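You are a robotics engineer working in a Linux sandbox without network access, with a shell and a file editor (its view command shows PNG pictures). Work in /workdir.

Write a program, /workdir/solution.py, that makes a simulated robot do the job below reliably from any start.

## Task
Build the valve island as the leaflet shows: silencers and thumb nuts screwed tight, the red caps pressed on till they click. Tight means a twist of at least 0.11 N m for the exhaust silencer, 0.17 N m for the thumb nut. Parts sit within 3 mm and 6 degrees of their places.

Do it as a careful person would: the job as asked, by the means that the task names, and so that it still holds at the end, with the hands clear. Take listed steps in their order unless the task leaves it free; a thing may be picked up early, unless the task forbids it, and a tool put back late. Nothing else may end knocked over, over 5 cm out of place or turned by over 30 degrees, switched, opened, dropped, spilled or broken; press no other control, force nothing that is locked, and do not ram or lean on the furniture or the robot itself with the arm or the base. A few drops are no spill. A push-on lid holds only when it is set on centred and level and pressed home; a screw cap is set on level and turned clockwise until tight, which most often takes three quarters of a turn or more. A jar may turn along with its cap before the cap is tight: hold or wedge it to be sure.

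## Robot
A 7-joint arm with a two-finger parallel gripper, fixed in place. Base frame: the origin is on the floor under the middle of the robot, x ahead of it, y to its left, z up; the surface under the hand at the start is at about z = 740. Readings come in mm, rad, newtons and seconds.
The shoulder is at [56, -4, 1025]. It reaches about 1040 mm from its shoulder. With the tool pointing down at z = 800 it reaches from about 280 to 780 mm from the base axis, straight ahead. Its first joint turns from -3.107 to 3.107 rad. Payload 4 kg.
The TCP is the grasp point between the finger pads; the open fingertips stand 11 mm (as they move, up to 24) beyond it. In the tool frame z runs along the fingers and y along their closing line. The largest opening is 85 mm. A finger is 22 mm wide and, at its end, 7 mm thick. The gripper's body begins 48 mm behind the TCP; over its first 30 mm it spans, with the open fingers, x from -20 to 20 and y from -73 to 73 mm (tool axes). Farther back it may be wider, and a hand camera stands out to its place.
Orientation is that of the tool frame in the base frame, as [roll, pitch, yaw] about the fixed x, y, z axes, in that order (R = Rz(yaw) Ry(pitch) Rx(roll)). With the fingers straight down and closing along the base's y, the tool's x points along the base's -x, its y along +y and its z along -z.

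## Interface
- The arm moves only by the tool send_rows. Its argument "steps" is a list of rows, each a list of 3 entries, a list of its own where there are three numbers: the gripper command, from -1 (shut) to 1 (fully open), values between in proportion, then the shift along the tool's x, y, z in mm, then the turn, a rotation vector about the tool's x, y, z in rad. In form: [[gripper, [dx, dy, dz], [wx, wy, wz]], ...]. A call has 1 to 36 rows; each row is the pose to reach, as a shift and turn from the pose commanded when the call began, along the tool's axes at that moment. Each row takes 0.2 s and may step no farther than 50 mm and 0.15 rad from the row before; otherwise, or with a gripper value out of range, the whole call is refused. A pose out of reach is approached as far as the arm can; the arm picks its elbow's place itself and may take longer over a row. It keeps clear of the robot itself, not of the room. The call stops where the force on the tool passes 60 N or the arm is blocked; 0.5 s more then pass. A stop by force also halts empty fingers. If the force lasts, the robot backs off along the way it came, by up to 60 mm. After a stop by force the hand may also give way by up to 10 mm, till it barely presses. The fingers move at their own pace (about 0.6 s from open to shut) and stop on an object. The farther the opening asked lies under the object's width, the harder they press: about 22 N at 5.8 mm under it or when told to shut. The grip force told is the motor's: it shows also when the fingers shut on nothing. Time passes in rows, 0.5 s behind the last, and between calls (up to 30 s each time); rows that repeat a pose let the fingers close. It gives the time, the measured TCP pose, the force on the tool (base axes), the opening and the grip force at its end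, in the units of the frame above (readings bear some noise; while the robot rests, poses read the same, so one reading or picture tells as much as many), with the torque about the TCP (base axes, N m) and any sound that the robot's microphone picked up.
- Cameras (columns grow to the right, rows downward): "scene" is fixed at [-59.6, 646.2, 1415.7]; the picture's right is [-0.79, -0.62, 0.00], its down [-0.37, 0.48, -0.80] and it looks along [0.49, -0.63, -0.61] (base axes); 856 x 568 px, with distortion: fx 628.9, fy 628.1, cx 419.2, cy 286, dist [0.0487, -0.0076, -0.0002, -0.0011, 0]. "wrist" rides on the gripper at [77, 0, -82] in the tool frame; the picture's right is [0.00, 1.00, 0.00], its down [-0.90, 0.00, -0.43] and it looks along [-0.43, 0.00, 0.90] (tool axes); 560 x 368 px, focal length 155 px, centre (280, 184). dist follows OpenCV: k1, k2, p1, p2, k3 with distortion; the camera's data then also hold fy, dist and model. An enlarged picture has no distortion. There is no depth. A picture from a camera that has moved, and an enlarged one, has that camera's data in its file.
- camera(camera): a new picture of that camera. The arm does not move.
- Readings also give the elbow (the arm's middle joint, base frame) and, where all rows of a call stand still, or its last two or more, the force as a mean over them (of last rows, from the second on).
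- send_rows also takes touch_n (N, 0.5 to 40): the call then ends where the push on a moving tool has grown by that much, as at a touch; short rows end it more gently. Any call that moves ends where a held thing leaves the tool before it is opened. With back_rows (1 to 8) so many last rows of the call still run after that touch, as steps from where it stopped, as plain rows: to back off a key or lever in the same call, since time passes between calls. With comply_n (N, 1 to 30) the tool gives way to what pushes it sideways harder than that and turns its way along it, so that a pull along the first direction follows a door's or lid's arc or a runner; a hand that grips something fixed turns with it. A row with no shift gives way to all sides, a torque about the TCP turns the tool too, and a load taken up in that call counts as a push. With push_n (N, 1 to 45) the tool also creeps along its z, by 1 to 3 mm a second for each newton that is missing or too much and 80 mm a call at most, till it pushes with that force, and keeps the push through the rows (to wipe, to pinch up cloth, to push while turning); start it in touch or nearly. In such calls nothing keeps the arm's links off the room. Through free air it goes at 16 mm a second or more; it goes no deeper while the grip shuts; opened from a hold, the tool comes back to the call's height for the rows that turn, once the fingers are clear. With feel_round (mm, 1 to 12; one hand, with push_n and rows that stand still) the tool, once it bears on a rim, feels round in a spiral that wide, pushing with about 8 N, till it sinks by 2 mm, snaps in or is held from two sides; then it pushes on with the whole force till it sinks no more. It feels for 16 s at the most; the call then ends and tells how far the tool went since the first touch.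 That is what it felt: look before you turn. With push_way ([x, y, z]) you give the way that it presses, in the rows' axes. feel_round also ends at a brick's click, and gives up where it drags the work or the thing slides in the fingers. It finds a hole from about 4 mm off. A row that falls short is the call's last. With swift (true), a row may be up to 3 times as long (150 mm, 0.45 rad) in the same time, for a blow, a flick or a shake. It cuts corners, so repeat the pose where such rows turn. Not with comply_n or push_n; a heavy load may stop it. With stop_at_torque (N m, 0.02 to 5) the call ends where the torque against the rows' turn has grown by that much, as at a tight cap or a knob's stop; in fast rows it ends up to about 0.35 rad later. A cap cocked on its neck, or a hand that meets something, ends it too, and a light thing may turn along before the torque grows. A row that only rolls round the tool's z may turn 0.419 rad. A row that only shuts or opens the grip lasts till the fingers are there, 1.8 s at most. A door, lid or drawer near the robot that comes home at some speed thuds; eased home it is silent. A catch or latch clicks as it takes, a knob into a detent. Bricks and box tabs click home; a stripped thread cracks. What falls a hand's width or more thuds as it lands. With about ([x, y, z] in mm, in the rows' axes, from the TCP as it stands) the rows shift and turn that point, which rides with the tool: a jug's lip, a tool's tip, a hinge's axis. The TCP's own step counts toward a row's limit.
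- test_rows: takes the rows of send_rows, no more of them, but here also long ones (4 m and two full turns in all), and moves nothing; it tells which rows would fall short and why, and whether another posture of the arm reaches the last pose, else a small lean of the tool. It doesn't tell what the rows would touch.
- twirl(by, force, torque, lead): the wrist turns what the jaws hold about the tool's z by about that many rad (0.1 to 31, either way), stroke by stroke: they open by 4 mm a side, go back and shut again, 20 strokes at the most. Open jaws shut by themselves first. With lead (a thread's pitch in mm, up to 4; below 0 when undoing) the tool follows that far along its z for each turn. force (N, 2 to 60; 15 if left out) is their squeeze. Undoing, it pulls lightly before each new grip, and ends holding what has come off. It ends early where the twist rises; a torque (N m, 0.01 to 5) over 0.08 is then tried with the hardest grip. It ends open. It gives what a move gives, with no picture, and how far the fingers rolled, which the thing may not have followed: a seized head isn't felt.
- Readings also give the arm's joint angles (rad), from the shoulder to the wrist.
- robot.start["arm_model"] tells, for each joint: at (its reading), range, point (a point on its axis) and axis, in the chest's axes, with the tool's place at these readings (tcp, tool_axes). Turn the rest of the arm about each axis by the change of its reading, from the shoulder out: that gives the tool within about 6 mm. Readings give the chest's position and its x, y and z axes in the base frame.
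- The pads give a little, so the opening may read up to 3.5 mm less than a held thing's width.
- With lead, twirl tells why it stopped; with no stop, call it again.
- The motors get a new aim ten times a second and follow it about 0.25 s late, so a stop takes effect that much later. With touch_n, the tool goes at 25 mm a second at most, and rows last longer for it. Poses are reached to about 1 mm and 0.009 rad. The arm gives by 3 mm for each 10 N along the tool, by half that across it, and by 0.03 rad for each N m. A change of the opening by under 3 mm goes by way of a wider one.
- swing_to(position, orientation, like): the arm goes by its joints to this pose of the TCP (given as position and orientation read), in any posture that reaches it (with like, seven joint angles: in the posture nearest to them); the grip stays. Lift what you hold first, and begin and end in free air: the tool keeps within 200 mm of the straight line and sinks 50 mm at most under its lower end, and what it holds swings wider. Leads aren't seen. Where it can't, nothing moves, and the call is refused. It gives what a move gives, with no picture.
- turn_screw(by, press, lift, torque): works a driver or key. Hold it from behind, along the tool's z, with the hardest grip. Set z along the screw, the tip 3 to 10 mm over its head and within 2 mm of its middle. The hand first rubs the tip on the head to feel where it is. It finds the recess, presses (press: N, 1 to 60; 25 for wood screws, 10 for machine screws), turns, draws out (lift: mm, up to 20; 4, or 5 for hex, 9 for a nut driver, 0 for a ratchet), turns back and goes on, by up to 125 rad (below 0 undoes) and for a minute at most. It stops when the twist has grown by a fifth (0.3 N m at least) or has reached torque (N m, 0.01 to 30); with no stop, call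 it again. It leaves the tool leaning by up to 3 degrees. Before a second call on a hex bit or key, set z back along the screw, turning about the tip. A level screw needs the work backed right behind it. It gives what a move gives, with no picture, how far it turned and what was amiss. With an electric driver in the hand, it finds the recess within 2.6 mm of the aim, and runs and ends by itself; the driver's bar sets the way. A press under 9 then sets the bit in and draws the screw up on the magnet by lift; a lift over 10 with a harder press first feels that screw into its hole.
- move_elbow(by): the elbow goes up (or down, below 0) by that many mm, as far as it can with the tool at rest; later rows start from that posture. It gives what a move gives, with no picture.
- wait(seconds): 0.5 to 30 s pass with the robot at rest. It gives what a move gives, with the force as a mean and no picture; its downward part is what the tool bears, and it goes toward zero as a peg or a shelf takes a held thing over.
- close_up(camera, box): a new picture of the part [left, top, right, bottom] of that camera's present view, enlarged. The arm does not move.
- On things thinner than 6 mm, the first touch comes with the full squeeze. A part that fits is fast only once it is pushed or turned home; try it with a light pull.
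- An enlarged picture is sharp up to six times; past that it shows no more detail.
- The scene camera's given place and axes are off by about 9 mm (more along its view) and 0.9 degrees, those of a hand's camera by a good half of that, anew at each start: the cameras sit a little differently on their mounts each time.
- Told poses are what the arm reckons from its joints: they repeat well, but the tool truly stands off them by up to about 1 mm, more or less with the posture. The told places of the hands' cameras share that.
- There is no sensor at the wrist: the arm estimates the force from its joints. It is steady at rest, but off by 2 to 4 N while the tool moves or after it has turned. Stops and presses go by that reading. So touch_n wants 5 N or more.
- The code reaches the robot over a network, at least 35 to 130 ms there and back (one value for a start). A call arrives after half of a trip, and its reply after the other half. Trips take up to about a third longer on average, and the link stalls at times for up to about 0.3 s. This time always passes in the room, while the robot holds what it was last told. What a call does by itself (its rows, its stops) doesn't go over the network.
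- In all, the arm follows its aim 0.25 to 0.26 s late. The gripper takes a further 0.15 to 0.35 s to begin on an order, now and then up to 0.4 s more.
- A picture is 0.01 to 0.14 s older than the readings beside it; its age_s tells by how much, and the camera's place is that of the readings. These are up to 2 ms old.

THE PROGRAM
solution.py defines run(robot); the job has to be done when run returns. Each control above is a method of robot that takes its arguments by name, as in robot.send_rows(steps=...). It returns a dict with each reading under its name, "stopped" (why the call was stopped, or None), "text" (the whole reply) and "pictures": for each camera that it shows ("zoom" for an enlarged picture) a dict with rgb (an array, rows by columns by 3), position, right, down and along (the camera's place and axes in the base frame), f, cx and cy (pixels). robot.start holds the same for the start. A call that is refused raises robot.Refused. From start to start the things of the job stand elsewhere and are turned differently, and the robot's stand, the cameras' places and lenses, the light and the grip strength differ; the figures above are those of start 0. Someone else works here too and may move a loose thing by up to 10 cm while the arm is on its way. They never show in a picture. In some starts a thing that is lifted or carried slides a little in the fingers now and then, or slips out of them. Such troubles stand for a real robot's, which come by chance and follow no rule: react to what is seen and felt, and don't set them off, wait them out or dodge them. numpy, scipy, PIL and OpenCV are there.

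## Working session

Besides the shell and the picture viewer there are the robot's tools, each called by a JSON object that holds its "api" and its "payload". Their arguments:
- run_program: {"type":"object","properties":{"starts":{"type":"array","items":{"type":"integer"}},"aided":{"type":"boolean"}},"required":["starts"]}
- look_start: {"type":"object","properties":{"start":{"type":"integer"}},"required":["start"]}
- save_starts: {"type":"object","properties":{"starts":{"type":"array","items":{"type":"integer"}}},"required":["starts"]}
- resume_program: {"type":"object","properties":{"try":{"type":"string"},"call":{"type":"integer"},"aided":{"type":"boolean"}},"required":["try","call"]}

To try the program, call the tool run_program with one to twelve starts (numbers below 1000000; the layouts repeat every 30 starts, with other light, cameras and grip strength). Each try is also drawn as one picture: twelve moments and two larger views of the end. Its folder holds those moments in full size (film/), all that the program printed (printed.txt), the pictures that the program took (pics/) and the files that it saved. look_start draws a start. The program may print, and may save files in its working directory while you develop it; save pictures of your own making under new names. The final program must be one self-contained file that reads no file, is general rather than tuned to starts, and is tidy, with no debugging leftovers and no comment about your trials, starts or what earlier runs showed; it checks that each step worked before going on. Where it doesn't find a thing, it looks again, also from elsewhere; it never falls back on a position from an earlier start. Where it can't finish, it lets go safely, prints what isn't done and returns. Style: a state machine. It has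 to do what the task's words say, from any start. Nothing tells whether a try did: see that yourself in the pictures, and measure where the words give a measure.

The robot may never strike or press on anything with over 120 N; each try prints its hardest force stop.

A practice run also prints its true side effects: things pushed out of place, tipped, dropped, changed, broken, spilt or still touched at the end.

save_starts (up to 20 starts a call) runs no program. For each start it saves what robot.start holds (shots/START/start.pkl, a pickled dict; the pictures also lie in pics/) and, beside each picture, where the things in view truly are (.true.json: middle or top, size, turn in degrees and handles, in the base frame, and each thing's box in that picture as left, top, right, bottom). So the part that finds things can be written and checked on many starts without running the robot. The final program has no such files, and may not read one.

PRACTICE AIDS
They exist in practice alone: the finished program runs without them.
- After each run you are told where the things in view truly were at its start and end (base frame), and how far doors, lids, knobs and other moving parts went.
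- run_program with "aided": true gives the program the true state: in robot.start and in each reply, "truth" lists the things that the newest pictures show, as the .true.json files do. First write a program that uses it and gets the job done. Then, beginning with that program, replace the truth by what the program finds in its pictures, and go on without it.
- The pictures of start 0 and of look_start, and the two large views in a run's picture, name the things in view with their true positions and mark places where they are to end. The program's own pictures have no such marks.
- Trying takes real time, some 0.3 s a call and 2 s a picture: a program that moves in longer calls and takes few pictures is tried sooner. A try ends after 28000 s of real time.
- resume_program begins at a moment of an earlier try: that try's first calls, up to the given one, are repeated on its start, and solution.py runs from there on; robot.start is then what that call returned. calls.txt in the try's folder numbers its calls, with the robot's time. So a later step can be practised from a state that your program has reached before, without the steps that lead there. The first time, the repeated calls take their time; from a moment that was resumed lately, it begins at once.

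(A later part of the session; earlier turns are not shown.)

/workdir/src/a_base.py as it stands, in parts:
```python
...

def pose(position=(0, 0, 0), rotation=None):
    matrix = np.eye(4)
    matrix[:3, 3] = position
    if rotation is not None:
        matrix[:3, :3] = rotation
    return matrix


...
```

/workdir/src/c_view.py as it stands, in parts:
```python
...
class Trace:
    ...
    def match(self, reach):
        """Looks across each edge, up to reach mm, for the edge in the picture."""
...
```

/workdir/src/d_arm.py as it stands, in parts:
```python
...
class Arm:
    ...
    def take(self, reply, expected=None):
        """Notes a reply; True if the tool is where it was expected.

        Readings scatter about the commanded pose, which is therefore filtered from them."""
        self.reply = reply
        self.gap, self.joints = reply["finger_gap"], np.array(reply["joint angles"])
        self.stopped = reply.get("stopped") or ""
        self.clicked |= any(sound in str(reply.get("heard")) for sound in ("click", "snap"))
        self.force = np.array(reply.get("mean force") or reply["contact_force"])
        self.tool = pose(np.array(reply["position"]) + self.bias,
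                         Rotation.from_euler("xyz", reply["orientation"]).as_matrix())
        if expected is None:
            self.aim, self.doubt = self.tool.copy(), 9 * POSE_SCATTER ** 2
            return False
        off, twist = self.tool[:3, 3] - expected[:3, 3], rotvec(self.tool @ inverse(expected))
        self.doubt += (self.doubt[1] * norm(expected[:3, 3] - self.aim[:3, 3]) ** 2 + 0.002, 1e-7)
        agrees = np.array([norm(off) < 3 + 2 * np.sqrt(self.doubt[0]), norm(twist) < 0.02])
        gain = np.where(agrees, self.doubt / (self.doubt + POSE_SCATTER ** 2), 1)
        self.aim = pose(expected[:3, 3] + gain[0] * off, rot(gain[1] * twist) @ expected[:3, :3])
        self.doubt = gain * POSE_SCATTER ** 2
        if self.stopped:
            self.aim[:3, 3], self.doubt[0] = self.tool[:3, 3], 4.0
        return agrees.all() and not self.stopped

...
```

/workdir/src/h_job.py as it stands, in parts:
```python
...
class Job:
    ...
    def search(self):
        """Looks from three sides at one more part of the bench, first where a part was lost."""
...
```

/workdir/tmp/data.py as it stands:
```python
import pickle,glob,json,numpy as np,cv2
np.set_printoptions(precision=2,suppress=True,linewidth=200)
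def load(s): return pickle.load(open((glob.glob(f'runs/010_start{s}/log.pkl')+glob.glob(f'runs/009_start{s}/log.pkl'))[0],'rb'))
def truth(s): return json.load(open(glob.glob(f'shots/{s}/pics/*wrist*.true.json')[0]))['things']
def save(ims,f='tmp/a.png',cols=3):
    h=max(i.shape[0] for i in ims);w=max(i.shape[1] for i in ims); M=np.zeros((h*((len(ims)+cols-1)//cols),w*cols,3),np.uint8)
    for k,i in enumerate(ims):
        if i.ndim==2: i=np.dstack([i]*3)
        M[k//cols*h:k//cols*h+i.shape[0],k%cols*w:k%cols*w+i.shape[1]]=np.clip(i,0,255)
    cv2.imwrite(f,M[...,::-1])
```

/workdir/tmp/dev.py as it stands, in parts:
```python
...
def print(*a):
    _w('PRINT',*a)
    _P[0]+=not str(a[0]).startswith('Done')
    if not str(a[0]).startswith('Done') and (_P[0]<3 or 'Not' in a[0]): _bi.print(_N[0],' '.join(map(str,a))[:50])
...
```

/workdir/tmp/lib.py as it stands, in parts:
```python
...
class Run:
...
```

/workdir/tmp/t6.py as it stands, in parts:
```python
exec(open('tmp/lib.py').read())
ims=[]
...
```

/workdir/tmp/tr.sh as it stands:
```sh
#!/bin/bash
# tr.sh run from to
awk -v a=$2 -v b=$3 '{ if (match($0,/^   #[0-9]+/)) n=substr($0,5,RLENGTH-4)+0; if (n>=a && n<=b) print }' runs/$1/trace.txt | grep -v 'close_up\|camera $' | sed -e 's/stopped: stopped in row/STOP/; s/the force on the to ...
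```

{"api": "run_program", "payload": {"starts": [1,32,4,5,38,41,13,14,15,16,17,18]}}

```text
start 1: the program ran to its end; ended at 1285 s after 575 calls; force stops 0; side effects: none; picture: runs/018_start1/film.png
truly, at the start (base frame, mm): green air valve middle [190.0, 765.0, 771.0], turned -54.0 degrees; solenoid coil middle [376.0, 573.0, 756.0], turned -47.0 degrees; green air valve middle [411.0, 326.0, 771.0], turned -159.0 degrees; solenoid coil middle [162.0, 460.0, 752.0], turned -151.0 degrees; orange air valve middle [249.0, 617.0, 775.0], turned -96.0 degrees; solenoid coil middle [335.0, 375.0, 752.0], turned -64.0 degrees; orange air valve middle [611.0, 467.0, 771.0], turned 118.0 degrees; solenoid coil middle [275.0, 818.0, 752.0], turned 70.0 degrees; blanking block middle [554.0, 196.0, 754.0], turned 161.0 degrees; clamp bar middle [750.0, 186.0, 760.0], turned -53.0 degrees; coil cap middle [293.0, 748.0, 750.0], turned -119.0 degrees; coil cap middle [321.0, 581.0, 750.0], turned 139.0 degrees; coil cap middle [111.0, 691.0, 746.0], turned -79.0 degrees; coil cap middle [37.0, 593.0, 746.0], turned -54.0 degrees; exhaust silencer middle [451.0, 284.0, 761.0], turned 67.0 degrees; thumb nut middle [723.0, 361.0, 749.0], turned 23.0 degrees
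truly, at the end (base frame, mm): green air valve middle [540.0, 330.0, 802.0], turned -45.0 degrees; solenoid coil middle [499.0, 389.0, 811.0], turned 149.0 degrees; green air valve middle [466.0, 404.0, 802.0], turned -45.0 degrees; solenoid coil middle [550.0, 339.0, 811.0], turned 135.0 degrees; orange air valve middle [564.0, 305.0, 802.0], turned -45.0 degrees; solenoid coil middle [475.0, 413.0, 811.0], turned -123.0 degrees; orange air valve middle [490.0, 380.0, 802.0], turned -45.0 degrees; solenoid coil middle [573.0, 315.0, 811.0], turned 85.0 degrees; blanking block middle [515.0, 355.0, 785.0], turned 135.0 degrees; clamp bar middle [505.0, 344.0, 803.0], turned -45.0 degrees; coil cap middle [499.0, 389.0, 831.0], turned 136.0 degrees; coil cap middle [475.0, 413.0, 831.0], turned 124.0 degrees; coil cap middle [549.0, 339.0, 831.0], turned -124.0 degrees; coil cap middle [573.0, 314.0, 831.0], turned -159.0 degrees; exhaust silencer middle [422.0, 459.0, 784.0], turned 113.0 degrees; thumb nut middle [434.0, 416.0, 816.0], turned -58.0 degrees

start 32: the program ran to its end; ended at 1526 s after 691 calls; force stops 0; side effects: none; picture: runs/018_start32/film.png
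truly, at the start (base frame, mm): green air valve middle [236.0, 248.0, 771.0], turned -90.0 degrees; solenoid coil middle [456.0, 511.0, 752.0], turned 72.0 degrees; green air valve middle [235.0, 386.0, 771.0], turned 21.0 degrees; solenoid coil middle [105.0, 375.0, 752.0], turned 158.0 degrees; orange air valve middle [122.0, 563.0, 775.0], turned 137.0 degrees; solenoid coil middle [543.0, 405.0, 752.0], turned -27.0 degrees; orange air valve middle [-30.0, 604.0, 750.0], turned -24.0 degrees; solenoid coil middle [161.0, 650.0, 756.0], turned 47.0 degrees; blanking block middle [524.0, -50.0, 754.0], turned -92.0 degrees; clamp bar middle [633.0, 84.0, 760.0], turned -39.0 degrees; coil cap middle [188.0, 810.0, 746.0], turned -173.0 degrees; coil cap middle [136.0, 617.0, 750.0], turned 130.0 degrees; coil cap middle [160.0, 701.0, 750.0], turned -144.0 degrees; coil cap middle [384.0, 471.0, 746.0], turned 28.0 degrees; exhaust silencer middle [450.0, 156.0, 761.0], turned -31.0 degrees; thumb nut middle [360.0, 234.0, 749.0], turned -141.0 degrees
truly, at the end (base frame, mm): green air valve middle [434.0, 295.0, 802.0], turned -45.0 degrees; solenoid coil middle [368.0, 378.0, 811.0], turned 27.0 degrees; green air valve middle [359.0, 369.0, 802.0], turned -45.0 degrees; solenoid coil middle [443.0, 305.0, 811.0], turned 68.0 degrees; orange air valve middle [384.0, 345.0, 802.0], turned -45.0 degrees; solenoid coil middle [393.0, 354.0, 811.0], turned 33.0 degrees; orange air valve middle [459.0, 270.0, 802.0], turned -45.0 degrees; solenoid coil middle [468.0, 279.0, 811.0], turned 78.0 degrees; blanking block middle [409.0, 319.0, 785.0], turned -45.0 degrees; clamp bar middle [399.0, 310.0, 803.0], turned -45.0 degrees; coil cap middle [468.0, 279.0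, 831.0], turned 112.0 degrees; coil cap middle [393.0, 354.0, 831.0], turned 145.0 degrees; coil cap middle [443.0, 304.0, 831.0], turned 12.0 degrees; coil cap middle [369.0, 378.0, 831.0], turned 13.0 degrees; exhaust silencer middle [514.0, 226.0, 784.0], turned 173.0 degrees; thumb nut middle [328.0, 381.0, 816.0], turned 151.0 degrees
81 set_down: stopped in row 10: the held thing left t
552 insert: stopped in row 1: the held thing left the

start 4: the program ran to its end; ended at 1233 s after 538 calls; force stops 0; side effects: none; picture: runs/018_start4/film.png
truly, at the start (base frame, mm): green air valve middle [268.0, 635.0, 775.0], turned 174.0 degrees; solenoid coil middle [274.0, 345.0, 752.0], turned 65.0 degrees; green air valve middle [409.0, 591.0, 771.0], turned 45.0 degrees; solenoid coil middle [200.0, 624.0, 756.0], turned -150.0 degrees; orange air valve middle [204.0, 736.0, 775.0], turned -136.0 degrees; solenoid coil middle [189.0, 318.0, 752.0], turned 136.0 degrees; orange air valve middle [409.0, 458.0, 771.0], turned 100.0 degrees; solenoid coil middle [142.0, 490.0, 756.0], turned -130.0 degrees; blanking block middle [713.0, 4.0, 754.0], turned -124.0 degrees; clamp bar middle [655.0, 223.0, 760.0], turned -41.0 degrees; coil cap middle [161.0, 660.0, 750.0], turned 40.0 degrees; coil cap middle [8.0, 717.0, 746.0], turned 87.0 degrees; coil cap middle [84.0, 418.0, 746.0], turned 172.0 degrees; coil cap middle [203.0, 248.0, 746.0], turned -125.0 degrees; exhaust silencer middle [550.0, 415.0, 761.0], turned 61.0 degrees; thumb nut middle [795.0, 321.0, 749.0], turned 171.0 degrees
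truly, at the end (base frame, mm): green air valve middle [433.0, 295.0, 802.0], turned -45.0 degrees; solenoid coil middle [368.0, 378.0, 811.0], turned 5.0 degrees; green air valve middle [359.0, 369.0, 802.0], turned -45.0 degrees; solenoid coil middle [468.0, 280.0, 811.0], turned -120.0 degrees; orange air valve middle [458.0, 270.0, 802.0], turned -45.0 degrees; solenoid coil middle [393.0, 353.0, 811.0], turned 166.0 degrees; orange air valve middle [384.0, 344.0, 802.0], turned -45.0 degrees; solenoid coil middle [443.0, 305.0, 811.0], turned 65.0 degrees; blanking block middle [408.0, 320.0, 785.0], turned 135.0 degrees; clamp bar middle [399.0, 310.0, 803.0], turned -45.0 degrees; coil cap middle [442.0, 304.0, 831.0], turned 10.0 degrees; coil cap middle [467.0, 280.0, 831.0], turned -19.0 degrees; coil cap middle [393.0, 354.0, 831.0], turned -159.0 degrees; coil cap middle [368.0, 378.0, 831.0], turned -140.0 degrees; exhaust silencer middle [315.0, 424.0, 784.0], turned 77.0 degrees; thumb nut middle [470.0, 238.0, 816.0], turned -172.0 degrees
267 pick: the arm fell short

start 5: the program ran to its end; ended at 1245 s after 528 calls; force stops 0; side effects: none; picture: runs/018_start5/film.png
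truly, at the start (base frame, mm): green air valve middle [608.0, 1.0, 771.0], turned -108.0 degrees; solenoid coil middle [587.0, -54.0, 752.0], turned -118.0 degrees; green air valve middle [555.0, 137.0, 775.0], turned -10.0 degrees; solenoid coil middle [640.0, 165.0, 752.0], turned 75.0 degrees; orange air valve middle [361.0, -178.0, 771.0], turned -147.0 degrees; solenoid coil middle [436.0, 133.0, 756.0], turned -9.0 degrees; orange air valve middle [287.0, 254.0, 771.0], turned 35.0 degrees; solenoid coil middle [650.0, 60.0, 752.0], turned 42.0 degrees; blanking block middle [473.0, -345.0, 754.0], turned 148.0 degrees; clamp bar middle [571.0, -426.0, 760.0], turned -80.0 degrees; coil cap middle [653.0, 211.0, 746.0], turned 99.0 degrees; coil cap middle [295.0, -30.0, 746.0], turned -5.0 degrees; coil cap middle [497.0, 382.0, 746.0], turned 163.0 degrees; coil cap middle [520.0, 287.0, 750.0], turned -93.0 degrees; exhaust silencer middle [567.0, -137.0, 761.0], turned 41.0 degrees; thumb nut middle [327.0, -355.0, 749.0], turned -145.0 degrees
truly, at the end (base frame, mm): green air valve middle [465.0, -43.0, 802.0], turned -90.0 degrees; solenoid coil middle [478.0, -43.0, 811.0], turned -163.0 degrees; green air valve middle [465.0, -148.0, 802.0], turned -90.0 degrees; solenoid coil middle [478.0, -184.0, 811.0], turned -15.0 degrees; orange air valve middle [465.0, -78.0, 802.0], turned -90.0 degrees; solenoid coil middle [478.0, -79.0, 811.0], turned -173.0 degrees; orange air valve middle [465.0, -183.0, 802.0], turned -90.0 degrees; solenoid coil middle [478.0, -149.0, 811.0], turned -2.0 degrees; blanking block middle [465.0, -113.0, 785.0], turned 90.0 degrees; clamp bar middle [451.0, -113.0, 803.0], turned -90.0 degrees; coil cap middle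 [478.0, -78.0, 831.0], turned 24.0 degrees; coil cap middle [478.0, -43.0, 831.0], turned -5.0 degrees; coil cap middle [478.0, -183.0, 831.0], turned 58.0 degrees; coil cap middle [478.0, -148.0, 831.0], turned -122.0 degrees; exhaust silencer middle [472.0, -253.0, 784.0], turned 26.0 degrees; thumb nut middle [451.0, -12.0, 816.0], turned 114.0 degrees

start 38: the program ran to its end; ended at 1384 s after 569 calls; force stops 0; side effects: none; picture: runs/018_start38/film.png
truly, at the start (base frame, mm): green air valve middle [263.0, 291.0, 771.0], turned -132.0 degrees; solenoid coil middle [315.0, 501.0, 756.0], turned 179.0 degrees; green air valve middle [171.0, 363.0, 771.0], turned 9.0 degrees; solenoid coil middle [300.0, 321.0, 752.0], turned 123.0 degrees; orange air valve middle [414.0, 673.0, 771.0], turned -53.0 degrees; solenoid coil middle [62.0, 489.0, 752.0], turned 47.0 degrees; orange air valve middle [334.0, 255.0, 771.0], turned 87.0 degrees; solenoid coil middle [490.0, 439.0, 752.0], turned -115.0 degrees; blanking block middle [583.0, -20.0, 754.0], turned -122.0 degrees; clamp bar middle [811.0, 132.0, 760.0], turned -37.0 degrees; coil cap middle [297.0, 398.0, 746.0], turned -138.0 degrees; coil cap middle [157.0, 484.0, 750.0], turned -4.0 degrees; coil cap middle [482.0, 197.0, 746.0], turned 26.0 degrees; coil cap middle [171.0, 528.0, 750.0], turned -178.0 degrees; exhaust silencer middle [664.0, 169.0, 761.0], turned -123.0 degrees; thumb nut middle [779.0, -39.0, 749.0], turned -173.0 degrees
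truly, at the end (base frame, mm): green air valve middle [430.0, 368.0, 802.0], turned -44.0 degrees; solenoid coil middle [513.0, 304.0, 811.0], turned 120.0 degrees; green air valve middle [504.0, 295.0, 802.0], turned -45.0 degrees; solenoid coil middle [464.0, 354.0, 811.0], turned 48.0 degrees; orange air valve middle [529.0, 270.0, 802.0], turned -45.0 degrees; solenoid coil middle [538.0, 279.0, 811.0], turned -88.0 degrees; orange air valve middle [454.0, 344.0, 802.0], turned -45.0 degrees; solenoid coil middle [439.0, 378.0, 811.0], turned -160.0 degrees; blanking block middle [480.0, 319.0, 785.0], turned 135.0 degrees; clamp bar middle [470.0, 309.0, 803.0], turned -45.0 degrees; coil cap middle [439.0, 377.0, 831.0], turned -153.0 degrees; coil cap middle [514.0, 304.0, 831.0], turned -19.0 degrees; coil cap middle [464.0, 353.0, 831.0], turned -19.0 degrees; coil cap middle [538.0, 279.0, 831.0], turned 92.0 degrees; exhaust silencer middle [386.0, 423.0, 784.0], turned -90.0 degrees; thumb nut middle [541.0, 238.0, 816.0], turned -144.0 degrees

start 41: the program ran to its end; ended at 1193 s after 495 calls; force stops 0; side effects: none; picture: runs/018_start41/film.png
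truly, at the start (base frame, mm): green air valve middle [324.0, 55.0, 771.0], turned 166.0 degrees; solenoid coil middle [341.0, 305.0, 756.0], turned -138.0 degrees; green air valve middle [510.0, 298.0, 775.0], turned 111.0 degrees; solenoid coil middle [589.0, 113.0, 752.0], turned 49.0 degrees; orange air valve middle [432.0, 291.0, 775.0], turned 93.0 degrees; solenoid coil middle [660.0, 312.0, 752.0], turned 1.0 degrees; orange air valve middle [301.0, 194.0, 771.0], turned -10.0 degrees; solenoid coil middle [387.0, 342.0, 756.0], turned -150.0 degrees; blanking block middle [450.0, -406.0, 754.0], turned -27.0 degrees; clamp bar middle [668.0, -331.0, 760.0], turned -102.0 degrees; coil cap middle [419.0, 517.0, 746.0], turned 115.0 degrees; coil cap middle [561.0, 69.0, 746.0], turned -89.0 degrees; coil cap middle [474.0, 521.0, 746.0], turned 13.0 degrees; coil cap middle [553.0, 174.0, 746.0], turned 133.0 degrees; exhaust silencer middle [566.0, -221.0, 761.0], turned -5.0 degrees; thumb nut middle [388.0, -39.0, 749.0], turned 175.0 degrees
truly, at the end (base frame, mm): green air valve middle [464.0, 57.0, 802.0], turned -90.0 degrees; solenoid coil middle [478.0, 22.0, 811.0], turned 147.0 degrees; green air valve middle [465.0, -48.0, 802.0], turned -90.0 degrees; solenoid coil middle [478.0, 57.0, 811.0], turned -11.0 degrees; orange air valve middle [465.0, -83.0, 802.0], turned -90.0 degrees; solenoid coil middle [478.0, -83.0, 811.0], turned 31.0 degrees; orange air valve middle [465.0, 22.0, 802.0], turned -90.0 degrees; solenoid coil middle [478.0, -48.0, 811.0], turned 120.0 degrees; blanking block middle [465.0, -13.0, 785.0], turned -90.0 degrees; clamp bar middle [450.0, -13.0, 803.0], turned -90.0 degrees; coil cap middle [478.0, -48.0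, 831.0], turned 55.0 degrees; coil cap middle [477.0, 57.0, 831.0], turned -105.0 degrees; coil cap middle [478.0, -83.0, 831.0], turned -92.0 degrees; coil cap middle [478.0, 22.0, 831.0], turned 163.0 degrees; exhaust silencer middle [473.0, -153.0, 784.0], turned 15.0 degrees; thumb nut middle [451.0, 88.0, 816.0], turned 141.0 degrees

start 13: the program ran to its end; ended at 1269 s after 532 calls; force stops 0; side effects: none; picture: runs/018_start13/film.png
truly, at the start (base frame, mm): green air valve middle [363.0, 735.0, 771.0], turned -57.0 degrees; solenoid coil middle [215.0, 397.0, 752.0], turned 47.0 degrees; green air valve middle [137.0, 634.0, 775.0], turned 50.0 degrees; solenoid coil middle [235.0, 322.0, 752.0], turned 172.0 degrees; orange air valve middle [368.0, 513.0, 771.0], turned 67.0 degrees; solenoid coil middle [-74.0, 560.0, 752.0], turned 132.0 degrees; orange air valve middle [-91.0, 662.0, 771.0], turned -161.0 degrees; solenoid coil middle [291.0, 296.0, 752.0], turned -146.0 degrees; blanking block middle [577.0, -64.0, 754.0], turned 52.0 degrees; clamp bar middle [664.0, 135.0, 760.0], turned -69.0 degrees; coil cap middle [298.0, 539.0, 746.0], turned -109.0 degrees; coil cap middle [155.0, 308.0, 746.0], turned -157.0 degrees; coil cap middle [145.0, 723.0, 750.0], turned 52.0 degrees; coil cap middle [-40.0, 512.0, 746.0], turned -105.0 degrees; exhaust silencer middle [658.0, 300.0, 761.0], turned 28.0 degrees; thumb nut middle [283.0, 207.0, 749.0], turned 0.0 degrees
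truly, at the end (base frame, mm): green air valve middle [398.0, 330.0, 802.0], turned -45.0 degrees; solenoid coil middle [333.0, 413.0, 811.0], turned -28.0 degrees; green air valve middle [324.0, 404.0, 802.0], turned -45.0 degrees; solenoid coil middle [407.0, 339.0, 811.0], turned 112.0 degrees; orange air valve middle [349.0, 379.0, 802.0], turned -45.0 degrees; solenoid coil middle [433.0, 314.0, 811.0], turned 147.0 degrees; orange air valve middle [423.0, 305.0, 802.0], turned -45.0 degrees; solenoid coil middle [358.0, 388.0, 811.0], turned -86.0 degrees; blanking block middle [373.0, 355.0, 785.0], turned 135.0 degrees; clamp bar middle [363.0, 345.0, 803.0], turned 135.0 degrees; coil cap middle [333.0, 413.0, 831.0], turned -124.0 degrees; coil cap middle [358.0, 388.0, 831.0], turned -127.0 degrees; coil cap middle [407.0, 339.0, 831.0], turned 8.0 degrees; coil cap middle [432.0, 314.0, 831.0], turned 153.0 degrees; exhaust silencer middle [478.0, 261.0, 784.0], turned 28.0 degrees; thumb nut middle [292.0, 416.0, 816.0], turned -68.0 degrees

start 14: the program ran to its end; ended at 1383 s after 622 calls; force stops 0; side effects: none; picture: runs/018_start14/film.png
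truly, at the start (base frame, mm): green air valve middle [40.0, 625.0, 771.0], turned 82.0 degrees; solenoid coil middle [362.0, 458.0, 752.0], turned 137.0 degrees; green air valve middle [293.0, 548.0, 775.0], turned 164.0 degrees; solenoid coil middle [137.0, 462.0, 756.0], turned 86.0 degrees; orange air valve middle [461.0, 442.0, 771.0], turned 31.0 degrees; solenoid coil middle [82.0, 508.0, 756.0], turned -65.0 degrees; orange air valve middle [320.0, 176.0, 771.0], turned -170.0 degrees; solenoid coil middle [337.0, 290.0, 752.0], turned -116.0 degrees; blanking block middle [621.0, 251.0, 754.0], turned -144.0 degrees; clamp bar middle [792.0, 143.0, 760.0], turned -78.0 degrees; coil cap middle [290.0, 281.0, 746.0], turned -43.0 degrees; coil cap middle [117.0, 661.0, 746.0], turned -15.0 degrees; coil cap middle [175.0, 438.0, 750.0], turned 30.0 degrees; coil cap middle [407.0, 473.0, 746.0], turned -143.0 degrees; exhaust silencer middle [226.0, 302.0, 761.0], turned -157.0 degrees; thumb nut middle [542.0, 280.0, 749.0], turned -26.0 degrees
truly, at the end (base frame, mm): green air valve middle [469.0, 260.0, 802.0], turned -45.0 degrees; solenoid coil middle [429.0, 318.0, 811.0], turned 63.0 degrees; green air valve middle [395.0, 334.0, 802.0], turned -45.0 degrees; solenoid coil middle [479.0, 269.0, 811.0], turned 11.0 degrees; orange air valve middle [419.0, 309.0, 802.0], turned -45.0 degrees; solenoid coil middle [503.0, 244.0, 811.0], turned 160.0 degrees; orange air valve middle [494.0, 235.0, 802.0], turned -45.0 degrees; solenoid coil middle [404.0, 344.0, 811.0], turned 169.0 degrees; blanking block middle [444.0, 284.0, 785.0], turned 135.0 degrees; clamp bar middle [434.0, 274.0, 803.0], turned -45.0 degrees; coil cap middle [404.0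, 343.0, 831.0], turned -43.0 degrees; coil cap middle [503.0, 244.0, 831.0], turned -120.0 degrees; coil cap middle [478.0, 269.0, 831.0], turned 0.0 degrees; coil cap middle [428.0, 318.0, 831.0], turned 142.0 degrees; exhaust silencer middle [351.0, 389.0, 784.0], turned -158.0 degrees; thumb nut middle [363.0, 346.0, 816.0], turned -117.0 degrees
104 carry: stopped in row 8: the held thing left the t
172 carry: stopped in row 8: the held thing left the t

start 15: the program ran to its end; ended at 1344 s after 573 calls; force stops 0; side effects: none; picture: runs/018_start15/film.png
truly, at the start (base frame, mm): green air valve middle [233.0, 693.0, 775.0], turned -114.0 degrees; solenoid coil middle [236.0, 619.0, 756.0], turned 93.0 degrees; green air valve middle [330.0, 399.0, 771.0], turned 66.0 degrees; solenoid coil middle [439.0, 564.0, 752.0], turned -13.0 degrees; orange air valve middle [101.0, 738.0, 771.0], turned -122.0 degrees; solenoid coil middle [173.0, 620.0, 756.0], turned -80.0 degrees; orange air valve middle [239.0, 395.0, 771.0], turned 127.0 degrees; solenoid coil middle [270.0, 732.0, 756.0], turned 152.0 degrees; blanking block middle [617.0, 67.0, 754.0], turned -27.0 degrees; clamp bar middle [700.0, 294.0, 760.0], turned -38.0 degrees; coil cap middle [133.0, 636.0, 750.0], turned 32.0 degrees; coil cap middle [67.0, 703.0, 746.0], turned 146.0 degrees; coil cap middle [169.0, 479.0, 746.0], turned 163.0 degrees; coil cap middle [11.0, 589.0, 746.0], turned 10.0 degrees; exhaust silencer middle [723.0, 90.0, 761.0], turned -152.0 degrees; thumb nut middle [509.0, 522.0, 749.0], turned 92.0 degrees
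truly, at the end (base frame, mm): green air valve middle [469.0, 402.0, 802.0], turned -45.0 degrees; solenoid coil middle [429.0, 460.0, 811.0], turned 49.0 degrees; green air valve middle [395.0, 475.0, 802.0], turned -45.0 degrees; solenoid coil middle [404.0, 484.0, 811.0], turned 71.0 degrees; orange air valve middle [494.0, 377.0, 802.0], turned -45.0 degrees; solenoid coil middle [478.0, 411.0, 811.0], turned 116.0 degrees; orange air valve middle [419.0, 451.0, 802.0], turned -45.0 degrees; solenoid coil middle [503.0, 386.0, 811.0], turned -179.0 degrees; blanking block middle [444.0, 426.0, 785.0], turned 135.0 degrees; clamp bar middle [434.0, 416.0, 803.0], turned 135.0 degrees; coil cap middle [429.0, 460.0, 831.0], turned 45.0 degrees; coil cap middle [503.0, 386.0, 831.0], turned 162.0 degrees; coil cap middle [404.0, 484.0, 831.0], turned 126.0 degrees; coil cap middle [478.0, 411.0, 831.0], turned -35.0 degrees; exhaust silencer middle [549.0, 333.0, 784.0], turned -131.0 degrees; thumb nut middle [363.0, 487.0, 816.0], turned 22.0 degrees
394 carry: stopped in row 8: the held thing left the t

start 16: the program ran to its end; ended at 1290 s after 571 calls; force stops 0; side effects: none; picture: runs/018_start16/film.png
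truly, at the start (base frame, mm): green air valve middle [77.0, 711.0, 771.0], turned -90.0 degrees; solenoid coil middle [238.0, 717.0, 756.0], turned 43.0 degrees; green air valve middle [279.0, 554.0, 775.0], turned 41.0 degrees; solenoid coil middle [372.0, 619.0, 756.0], turned 107.0 degrees; orange air valve middle [527.0, 539.0, 771.0], turned -41.0 degrees; solenoid coil middle [225.0, 479.0, 756.0], turned 128.0 degrees; orange air valve middle [510.0, 594.0, 771.0], turned -11.0 degrees; solenoid coil middle [107.0, 501.0, 752.0], turned 2.0 degrees; blanking block middle [723.0, 28.0, 754.0], turned 128.0 degrees; clamp bar middle [717.0, 185.0, 760.0], turned -57.0 degrees; coil cap middle [313.0, 344.0, 746.0], turned 14.0 degrees; coil cap middle [333.0, 273.0, 746.0], turned 164.0 degrees; coil cap middle [222.0, 578.0, 750.0], turned -67.0 degrees; coil cap middle [581.0, 447.0, 746.0], turned -120.0 degrees; exhaust silencer middle [681.0, 359.0, 761.0], turned 89.0 degrees; thumb nut middle [499.0, 106.0, 749.0], turned 69.0 degrees
truly, at the end (base frame, mm): green air valve middle [504.0, 367.0, 802.0], turned -45.0 degrees; solenoid coil middle [538.0, 351.0, 811.0], turned 73.0 degrees; green air valve middle [430.0, 440.0, 802.0], turned -45.0 degrees; solenoid coil middle [440.0, 450.0, 811.0], turned -43.0 degrees; orange air valve middle [455.0, 416.0, 802.0], turned -45.0 degrees; solenoid coil middle [465.0, 425.0, 811.0], turned 83.0 degrees; orange air valve middle [529.0, 342.0, 802.0], turned -45.0 degrees; solenoid coil middle [514.0, 376.0, 811.0], turned -88.0 degrees; blanking block middle [480.0, 391.0, 785.0], turned 135.0 degrees; clamp bar middle [470.0, 381.0, 803.0], turned -45.0 degrees; coil cap middle [464.0, 425.0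, 831.0], turned 59.0 degrees; coil cap middle [514.0, 376.0, 831.0], turned 164.0 degrees; coil cap middle [538.0, 351.0, 831.0], turned -39.0 degrees; coil cap middle [439.0, 449.0, 831.0], turned -120.0 degrees; exhaust silencer middle [386.0, 495.0, 784.0], turned 124.0 degrees; thumb nut middle [541.0, 310.0, 816.0], turned 109.0 degrees
313 grip: the thumb nut is not between the fingers

start 17: the program ran to its end; ended at 1398 s after 620 calls; force stops 0; side effects: none; picture: runs/018_start17/film.png
truly, at the start (base frame, mm): green air valve middle [75.0, 614.0, 775.0], turned -117.0 degrees; solenoid coil middle [400.0, 819.0, 752.0], turned -153.0 degrees; green air valve middle [176.0, 645.0, 775.0], turned -124.0 degrees; solenoid coil middle [203.0, 594.0, 756.0], turned 155.0 degrees; orange air valve middle [389.0, 371.0, 771.0], turned 1.0 degrees; solenoid coil middle [311.0, 646.0, 756.0], turned -118.0 degrees; orange air valve middle [438.0, 570.0, 771.0], turned 129.0 degrees; solenoid coil middle [564.0, 433.0, 752.0], turned -107.0 degrees; blanking block middle [346.0, 297.0, 754.0], turned 169.0 degrees; clamp bar middle [672.0, 227.0, 760.0], turned -72.0 degrees; coil cap middle [58.0, 795.0, 746.0], turned 170.0 degrees; coil cap middle [498.0, 782.0, 746.0], turned -46.0 degrees; coil cap middle [470.0, 504.0, 746.0], turned 24.0 degrees; coil cap middle [279.0, 318.0, 746.0], turned -79.0 degrees; exhaust silencer middle [771.0, 348.0, 761.0], turned -95.0 degrees; thumb nut middle [611.0, 526.0, 749.0], turned -141.0 degrees
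truly, at the end (base frame, mm): green air valve middle [469.0, 401.0, 802.0], turned -45.0 degrees; solenoid coil middle [503.0, 385.0, 811.0], turned 162.0 degrees; green air valve middle [395.0, 475.0, 802.0], turned -45.0 degrees; solenoid coil middle [478.0, 410.0, 811.0], turned 79.0 degrees; orange air valve middle [420.0, 450.0, 802.0], turned -45.0 degrees; solenoid coil middle [429.0, 460.0, 811.0], turned -89.0 degrees; orange air valve middle [494.0, 376.0, 802.0], turned -45.0 degrees; solenoid coil middle [405.0, 484.0, 811.0], turned -153.0 degrees; blanking block middle [444.0, 425.0, 785.0], turned -45.0 degrees; clamp bar middle [434.0, 415.0, 803.0], turned -45.0 degrees; coil cap middle [503.0, 385.0, 831.0], turned 64.0 degrees; coil cap middle [478.0, 410.0, 831.0], turned -120.0 degrees; coil cap middle [405.0, 484.0, 831.0], turned 70.0 degrees; coil cap middle [429.0, 459.0, 831.0], turned -34.0 degrees; exhaust silencer middle [549.0, 332.0, 784.0], turned -95.0 degrees; thumb nut middle [363.0, 487.0, 816.0], turned 175.0 degrees

start 18: the program ran to its end; ended at 1259 s after 530 calls; force stops 0; side effects: none; picture: runs/018_start18/film.png
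truly, at the start (base frame, mm): green air valve middle [284.0, 581.0, 775.0], turned -80.0 degrees; solenoid coil middle [375.0, 551.0, 756.0], turned 3.0 degrees; green air valve middle [290.0, 419.0, 775.0], turned -136.0 degrees; solenoid coil middle [479.0, 671.0, 752.0], turned -124.0 degrees; orange air valve middle [145.0, 438.0, 775.0], turned -31.0 degrees; solenoid coil middle [356.0, 220.0, 752.0], turned 77.0 degrees; orange air valve middle [425.0, 50.0, 771.0], turned 99.0 degrees; solenoid coil middle [320.0, 139.0, 752.0], turned 23.0 degrees; blanking block middle [478.0, 97.0, 754.0], turned 82.0 degrees; clamp bar middle [768.0, 86.0, 760.0], turned -48.0 degrees; coil cap middle [31.0, 459.0, 746.0], turned -54.0 degrees; coil cap middle [558.0, 366.0, 746.0], turned 99.0 degrees; coil cap middle [197.0, 592.0, 750.0], turned 112.0 degrees; coil cap middle [297.0, 290.0, 746.0], turned -111.0 degrees; exhaust silencer middle [525.0, -11.0, 761.0], turned -53.0 degrees; thumb nut middle [657.0, -101.0, 749.0], turned -8.0 degrees
truly, at the end (base frame, mm): green air valve middle [505.0, 224.0, 802.0], turned -45.0 degrees; solenoid coil middle [514.0, 233.0, 811.0], turned -57.0 degrees; green air valve middle [430.0, 298.0, 802.0], turned -45.0 degrees; solenoid coil middle [538.0, 209.0, 811.0], turned 131.0 degrees; orange air valve middle [529.0, 199.0, 802.0], turned -45.0 degrees; solenoid coil middle [439.0, 307.0, 811.0], turned 47.0 degrees; orange air valve middle [455.0, 273.0, 802.0], turned -45.0 degrees; solenoid coil middle [464.0, 283.0, 811.0], turned -23.0 degrees; blanking block middle [479.0, 249.0, 785.0], turned -45.0 degrees; clamp bar middle [470.0, 238.0, 803.0], turned -45.0 degrees; coil cap middle [538.0, 209.0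, 831.0], turned -159.0 degrees; coil cap middle [439.0, 307.0, 831.0], turned 114.0 degrees; coil cap middle [514.0, 233.0, 831.0], turned 67.0 degrees; coil cap middle [464.0, 283.0, 831.0], turned -171.0 degrees; exhaust silencer middle [585.0, 156.0, 784.0], turned -37.0 degrees; thumb nut middle [541.0, 168.0, 816.0], turned 96.0 degrees
```

```bash
cd /workdir; cp -r src tmp/src_018; for r in runs/018_*; do echo "== $r: $(grep -c 'PRINT Done' $r/trace.txt) done; $(grep -c ISLAND $r/trace.txt) island"; grep PRINT $r/trace.txt | grep -v Done | cut -c1-140; grep ISLAND $r/trace.txt; done
```

```text
== runs/018_start1: 33 done; 0 island
== runs/018_start13: 33 done; 0 island
== runs/018_start14: 33 done; 0 island
PRINT carry: stopped in row 8: the held thing left the tool; the commanded pose is now the measured one
PRINT carry: stopped in row 8: the held thing left the tool; the commanded pose is now the measured one
PRINT set_down: stopped in row 8: the held thing left the tool; the commanded pose is now the measured one
PRINT carry: stopped in row 7: the held thing left the tool; the commanded pose is now the measured one
PRINT grip: the thumb nut is not between the fingers
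== runs/018_start15: 33 done; 0 island
PRINT carry: stopped in row 8: the held thing left the tool; the commanded pose is now the measured one
== runs/018_start16: 33 done; 0 island
PRINT grip: the thumb nut is not between the fingers
== runs/018_start17: 33 done; 0 island
== runs/018_start18: 33 done; 0 island
== runs/018_start32: 33 done; 1 island
PRINT set_down: stopped in row 10: the held thing left the tool; the commanded pose is now the measured one
PRINT insert: stopped in row 1: the held thing left the tool; the commanded pose is now the measured one
PRINT check: the red cap on valve 4 is not in its place
  ISLAND ([0.14, 0.21], '0.10 deg')
== runs/018_start38: 33 done; 1 island
  ISLAND ([0.26, 0.55], '0.14 deg')
== runs/018_start4: 33 done; 0 island
PRINT pick: the arm fell short
== runs/018_start41: 33 done; 0 island
== runs/018_start5: 33 done; 0 island
```

View /workdir/runs/018_start32/film.png

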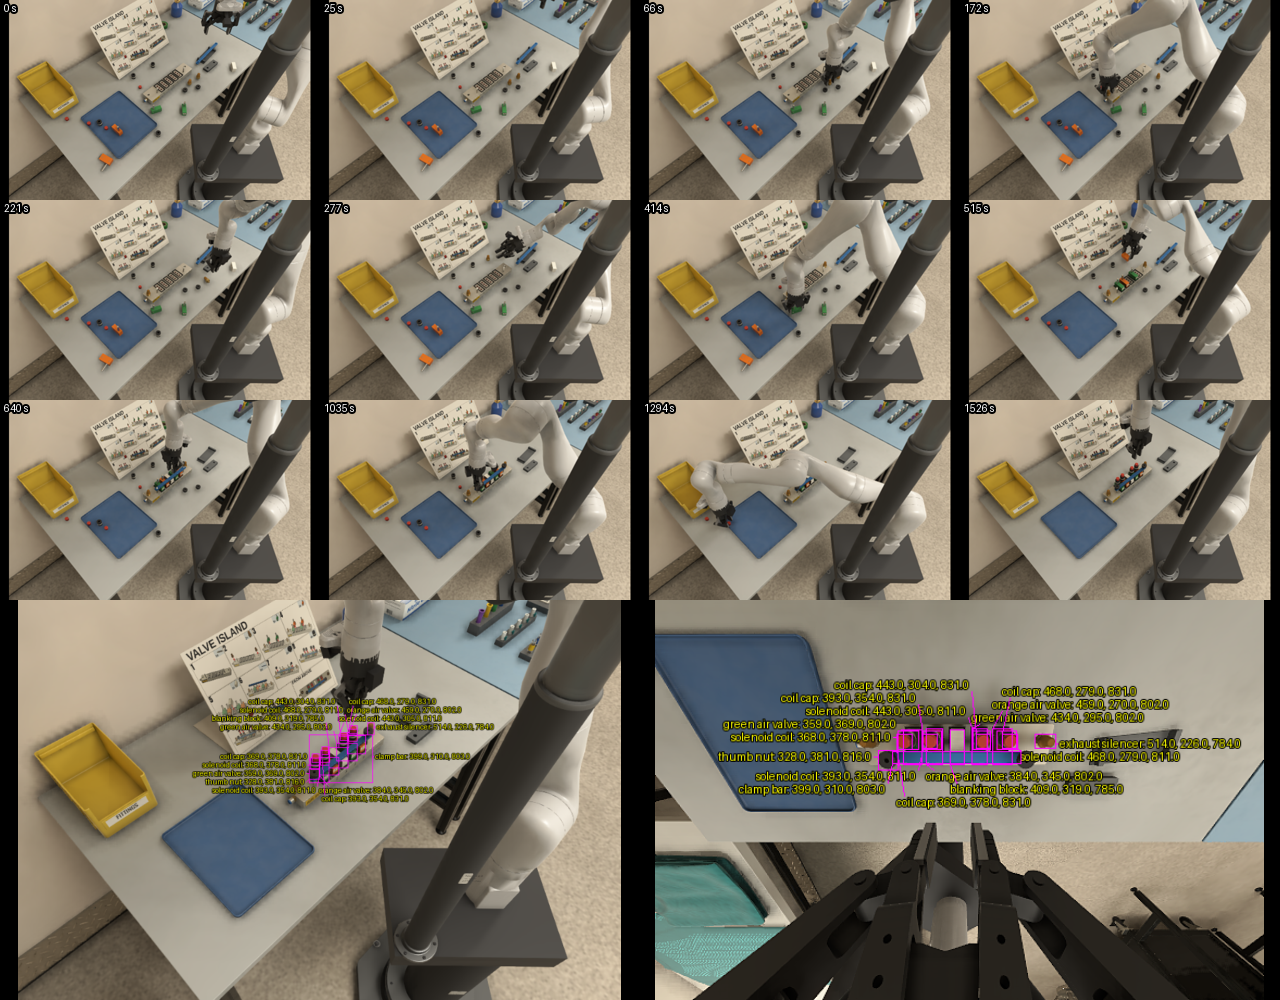

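```bash
cd /workdir; cat > tmp/ver.py <<'E'
import sys,re,glob
for d in sorted(glob.glob('runs/%s_*'%sys.argv[1])):
    seat=st=None; tw={}; ck={}; h={}; ev=[]; done=0; fmax=0
    for l in open(d+'/trace.txt'):
        m=re.match(r'(\w+) \[(.*?)\] cpu',l)
        if m: st,seat=m[1],m[2]
        if 'twirl' in l and 'stopped' in l:
            m=re.search(r'([\d.]+) N m',l); tw.setdefault(seat,[]).append(m[1] if m else '?')
        if 'heard' in l and re.search('click|snap',l) and 'cap' in seat: ck[seat]=ck.get(seat,0)+1
        if 'heard' in l and re.search('crack',l): ev.append('CRACK')
        m=re.match(r'  SEATED (.*?) \d ([\d.]+) \[.*, (.*)\] tilt',l)
        if m: h[seat]=float(m[3])
        m=re.search(r' F \[(.*?)\]',l)
        if m: fmax=max(fmax,sum(float(x)**2 for x in m[1].split(','))**.5)
        if l.startswith('PRINT Done'): done+=1
        elif l.startswith('PRINT'): ev.append(l[6:].split(':')[0]+(':drop' if 'left the' in l else ''))
        if st=='press' and l.startswith('press'): ev.append('press')
    print(d[5:],done,'tw',[v[-1] for k,v in sorted(tw.items())],'clicks',len(ck),'h',[round(v,1) for k,v in sorted(h.items()) if re.match('sil|thumb|red',k)],'F%.0f'%fmax,ev)
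E
python3 tmp/ver.py 018; tmp/tr.sh 018_start4 260 272; tmp/tr.sh 018_start16 308 322;  grep -B6 -A2 ISLAND runs/018_start38/trace.txt | cut -c1-120 | head -5; grep -n "SEAT " runs/018_start38/trace.txt | cut -c1-70 | tail -14
```

```text
018_start1 33 tw ['?', '?', '?', '?'] clicks 4 h [0.7, 1.7, 2.6, 1.1, -0.3, 0.0, -1.2, -0.9] F11 []
018_start13 33 tw ['?', '?', '?', '0.20'] clicks 4 h [1.1, 2.3, 2.8, 1.1, 0.1, 0.1, -1.3, -1.4] F12 []
018_start14 33 tw ['?', '?', '?', '?'] clicks 4 h [1.0, 2.0, 1.3, 0.9, 0.9, 0.3, -0.5, -0.8] F10 ['carry:drop', 'carry:drop', 'set_down:drop', 'carry:drop', 'grip']
018_start15 33 tw ['?', '?', '?', '?'] clicks 4 h [0.5, 2.3, 2.3, -0.1, -0.4, -0.2, -1.8, -2.2] F11 ['carry:drop']
018_start16 33 tw ['?', '?', '?', '?'] clicks 4 h [1.2, 3.8, 3.1, -0.7, 0.6, -0.3, -1.4, -1.2] F11 ['grip']
018_start17 33 tw ['?', '?', '?', '?'] clicks 4 h [-0.2, 0.9, 1.5, 1.2, -0.1, 0.4, -0.5, -1.3] F11 []
018_start18 33 tw ['?', '?', '?', '0.19'] clicks 4 h [0.8, 2.1, 2.3, 1.0, -0.6, 0.4, -0.8, -1.5] F11 []
018_start32 33 tw ['?', '?', '?', '?'] clicks 4 h [1.0, 1.7, 1.6, 1.0, -0.0, 0.1, -0.9, -1.4] F10 ['set_down:drop', 'insert:drop', 'check']
018_start38 33 tw ['?', '?', '?', '0.22'] clicks 4 h [1.5, 2.6, 1.6, 1.1, 0.2, 0.5, 0.1, -1.1] F11 []
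018_start4 33 tw ['?', '?', '?', '?'] clicks 4 h [0.8, 2.2, 2.1, 0.9, -0.4, 0.2, -1.9, -1.3] F11 ['pick']
018_start41 33 tw ['?', '?', '?', '?'] clicks 4 h [0.9, 2.0, 2.4, 1.2, -0.2, 0.4, -1.7, -1.0] F11 []
018_start5 33 tw ['?', '?', '?', '0.21'] clicks 4 h [0.7, 2.3, 1.1, 2.5, -0.5, 0.6, -2.1, -2.1] F12 []
   #261 t658 21  [-87.1,-11.3,146.6] gap 37.5 F [2.0,0.7,0.4] j3 -0.18 j7 0.98
   #262 t658 2  [-83.6,-11.1,146.7] gap 37.5 F [0.9,1.8,0.4] j3 -0.23 j7 1.19
  SEATED thumb nut 2 0.92 [-0.02,-0.48,0.54] tilt 0.2
PRINT Done: run down the thumb nut on stud 1
inspect [thumb nut on stud 2] cpu 49 thumb nut 0.93 [272.0,277.0,-31.0]
   #264 t662 16  [250.3,222.3,94.3] gap 37.5 F [-0.4,3.5,-2.1] j3 0.15 j7 0.05
decide [thumb nut on stud 2] cpu 50 thumb nut 0.87 [272.0,275.0,-31.0]
  GRASP final False open 38 tilt 15 goal [70.0,125.0,-31.0] up 1.0 
pick [thumb nut on stud 2] cpu 51 thumb nut 0.87 [272.0,275.0,-31.0]
   #266 t665 3  [267.6,257.7,58.6] gap 37.5 F [1.4,2.8,0.7] j3 0.11 j7 0.18
   #267 t666 1  [266.4,255.8,50.4] gap 37.5 F [1.9,2.5,-1.1] j3 0.11 j7 0.18
PRINT pick: the arm fell short
recover [thumb nut on stud 2] cpu 51 
   #268 t667 1  [266.4,255.8,50.4] gap 47.6 F [1.9,2.2,-1.4] j3 0.11 j7 0.18
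   #269 t668 3  [262.4,241.4,102.6] gap 47.6 F [0.1,3.6,-2.7] j3 0.10 j7 0.18
inspect [thumb nut on stud 2] cpu 51 thumb nut 0.87 [272.0,275.0,-31.0]
   #270 t669 1  [251.0,220.7,94.4] gap 47.6 F [0.8,2.7,-1.9] j3 0.14 j7 0.04
decide [thumb nut on stud 2] cpu 52 thumb nut 0.88 [271.0,275.0,-31.0]
  GRASP final False open 38 tilt 15 goal [70.0,125.0,-31.0] up 1.0 
pick [thumb nut on stud 2] cpu 52 thumb nut 0.88 [271.0,275.0,-31.0]
   #272 t672 3  [266.9,257.6,57.2] gap 38.4 F [-0.4,2.6,1.8] j3 0.10 j7 0.17
decide [thumb nut on stud 2] cpu 61 thumb nut 0.77 [215.0,-186.0,-31.0]
  GRASP final True open 38 tilt 0 goal [101.0,-14.0,36.0] up 1.0 
pick [thumb nut on stud 2] cpu 61 thumb nut 0.77 [215.0,-186.0,-31.0]
   #309 t752 4  [214.7,-185.1,55.7] gap 38.0 F [0.3,1.2,-4.0] j3 0.12 j7 0.11
   #311 t753 1  [215.0,-186.8,49.1] gap 38.0 F [0.1,1.0,-1.8] j3 0.11 j7 0.11
   #312 t756 10 {'touch_n': 7} [215.0,-186.5,1.7] gap 38.0 F [0.3,1.0,-1.2] j3 0.10 j7 0.12
grip [thumb nut on stud 2] cpu 62 
PRINT grip: the thumb nut is not between the fingers
recover [thumb nut on stud 2] cpu 62 
   #314 t757 1  [215.2,-186.5,2.0] gap 48.1 F [-0.2,1.2,-0.8] j3 0.10 j7 0.12
   #315 t758 3  [214.7,-186.6,57.7] gap 48.1 F [0.4,0.4,-1.0] j3 0.11 j7 0.11
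search [thumb nut on stud 2] cpu 62 
   #316 t762 17  [213.1,-186.7,159.3] gap 48.1 F [-0.6,-0.6,1.4] j3 -0.35 j7 1.66
inspect [thumb nut on stud 2] cpu 63 thumb nut 0.78 [126.0,-187.0,-31.0]
   #318 t767 14  [112.4,-220.2,107.2] gap 48.1 F [0.1,0.3,0.3] j3 0.01 j7 0.01
decide [thumb nut on stud 2] cpu 64 thumb nut 0.77 [125.0,-187.0,-31.0]
  GRASP final True open 38 tilt 0 goal [101.0,-14.0,36.0] up 1.0 
pick [thumb nut on stud 2] cpu 64 thumb nut 0.77 [125.0,-187.0,-31.0]
   #320 t770 4  [125.0,-187.0,57.1] gap 38.0 F [-0.3,0.3,-1.2] j3 -0.01 j7 0.09
   #322 t771 1  [124.5,-187.5,48.4] gap 38.0 F [0.0,1.9,-1.3] j3 -0.01 j7 0.09
   #262 close_up [65, 5, 495, 289]
   #263 t571 send_ 15  [-10.5, -18.9, 188.4] gap 24.8 F [0.4, -1.4, -0.6] j3 -0.24 j7 -0.11
   #264 close_up [64, 5, 495, 288]
   #265 t574 send_ 15  [9.7, 6.3, 188.1] gap 24.8 F [-2.9, -0.5, 1.3] j3 -0.71 j7 1.68
   #266 t576 move_ 0 {'by': 200} [9.5, 6.3, 187.6] gap 24.8 F [-2.9, -0.1, -0.2] j3 -0.02 j7 2.00
351:  SEAT blanking block [0.52, 0.73] 1.00
363:  SEAT blanking block [-0.5, 0.5] 0.50
408:  SEAT clamp bar [-0.06, 0.7] 0.78
441:  SEAT thumb nut [0.2, 1.52] 0.97
455:  SEAT thumb nut [-0.23, 0.77] 0.96
549:  SEAT thumb nut [0.4, 0.04] 0.92
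678:  SEAT coil [0.16, -0.55] 0.94
711:  SEAT coil [-0.71, -0.49] 0.94
744:  SEAT coil [-0.24, -0.44] 0.96
778:  SEAT coil [0.17, -0.54] 0.96
811:  SEAT red cap [-0.16, -0.27] 0.92
847:  SEAT red cap [-0.13, -0.47] 0.97
884:  SEAT red cap [-0.21, 0.02] 0.92
920:  SEAT red cap [0.67, -0.47] 0.96
```

```bash
cd /workdir; export OMP_NUM_THREADS=1; cat > tmp/t9.py <<'E'
exec(open('tmp/lib.py').read())
R=Run('018_start4')
for n in (264,266,267,268,269,270,272): 
    c=R.calls[n]; print(n,c[0],np.round(c[1]['steps'][-1][1],1),np.round(c[1]['steps'][-1][2],3),c[2]['position'],c[2]['orientation'],np.round(c[2]['joint angles'],2), c[2]['text'][:110].replace('\n',' '))
import collections
cnt=collections.Counter()
for d in glob.glob('runs/018_*'):
    for c in Run(d[5:]).calls:
        if c[0]=='twirl': cnt[(c[1]['torque'],re.sub(r'\d+\.\d+ rad','X rad',str(c[2].get('stopped'))))]+=1
for k,v in sorted(cnt.items(),key=str): print(v,k)
E
python3 tmp/t9.py
```

```text
264 send_rows [-346.2  170.2  143.1] [0.07 0.26 2.13] [743.4, 298.6, 864.4] [-3.14, -0.182, 0.412] [ 0.45  1.12  0.15  0.59 -0.14  1.26  0.05] clock: 662.5 position: [743.4, 298.6, 864.4] orientation: [-3.14, -0.182, 0.412] contact_force: [-0.4, 3.5, -2
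266 send_rows [29.7  3.  46.3] [ 0.02  0.07 -0.11] [780.7, 311.3, 828.7] [-3.14, -0.267, 0.523] [ 0.42  1.21  0.11  0.52 -0.15  1.16  0.18] clock: 665.0 position: [780.7, 311.3, 828.7] orientation: [-3.14, -0.267, 0.523] contact_force: [1.4, 2.8, 0.7
267 send_rows [-2.4 -0.4  3.8] [-0. -0. -0.] [778.5, 310.8, 820.5] [-3.138, -0.262, 0.524] [ 0.42  1.21  0.11  0.54 -0.15  1.14  0.18] clock: 665.8 position: [778.5, 310.8, 820.5] orientation: [-3.138, -0.262, 0.524] contact_force: [1.9, 2.5, -1
268 send_rows [0. 0. 0.] [0. 0. 0.] [778.5, 310.8, 820.5] [-3.138, -0.262, 0.524] [ 0.42  1.21  0.11  0.54 -0.15  1.14  0.18] clock: 666.9 position: [778.5, 310.8, 820.5] orientation: [-3.138, -0.262, 0.524] contact_force: [1.7, 2.3, -1
269 send_rows [ -0.    0.1 -55. ] [ 0.  0. -0.] [765.5, 303.5, 872.7] [-3.138, -0.262, 0.524] [ 0.42  1.11  0.1   0.59 -0.14  1.19  0.18] clock: 668.1 position: [765.5, 303.5, 872.7] orientation: [-3.138, -0.262, 0.524] contact_force: [0.1, 3.6, -2
270 send_rows [-25.   -6.4   2.7] [-0.03 -0.07  0.11] [742.7, 297.1, 864.5] [3.136, -0.194, 0.408] [ 0.45  1.09  0.14  0.64 -0.13  1.22  0.04] clock: 669.0 position: [742.7, 297.1, 864.5] orientation: [3.136, -0.194, 0.408] contact_force: [0.8, 2.7, -1.
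272 send_rows [30.9  1.7 46.5] [ 0.03  0.07 -0.11] [780.1, 311.7, 827.3] [3.138, -0.267, 0.527] [ 0.42  1.2   0.1   0.52 -0.14  1.15  0.17] clock: 671.6 position: [780.1, 311.7, 827.3] orientation: [3.138, -0.267, 0.527] contact_force: [-0.4, 2.6, 1.
24 (0.17, 'None')
24 (0.17, 'the twist at the wrist rose to the torque asked for')
74 (0.23, 'None')
1 (0.23, 'it turns too hard, or the strokes slip, at about 0.17 N m')
1 (0.23, 'it turns too hard, or the strokes slip, at about 0.19 N m')
1 (0.23, 'it turns too hard, or the strokes slip, at about 0.20 N m')
1 (0.23, 'it turns too hard, or the strokes slip, at about 0.21 N m')
1 (0.23, 'it turns too hard, or the strokes slip, at about 0.22 N m')
32 (0.23, 'the twist at the wrist rose to the torque asked for')
```

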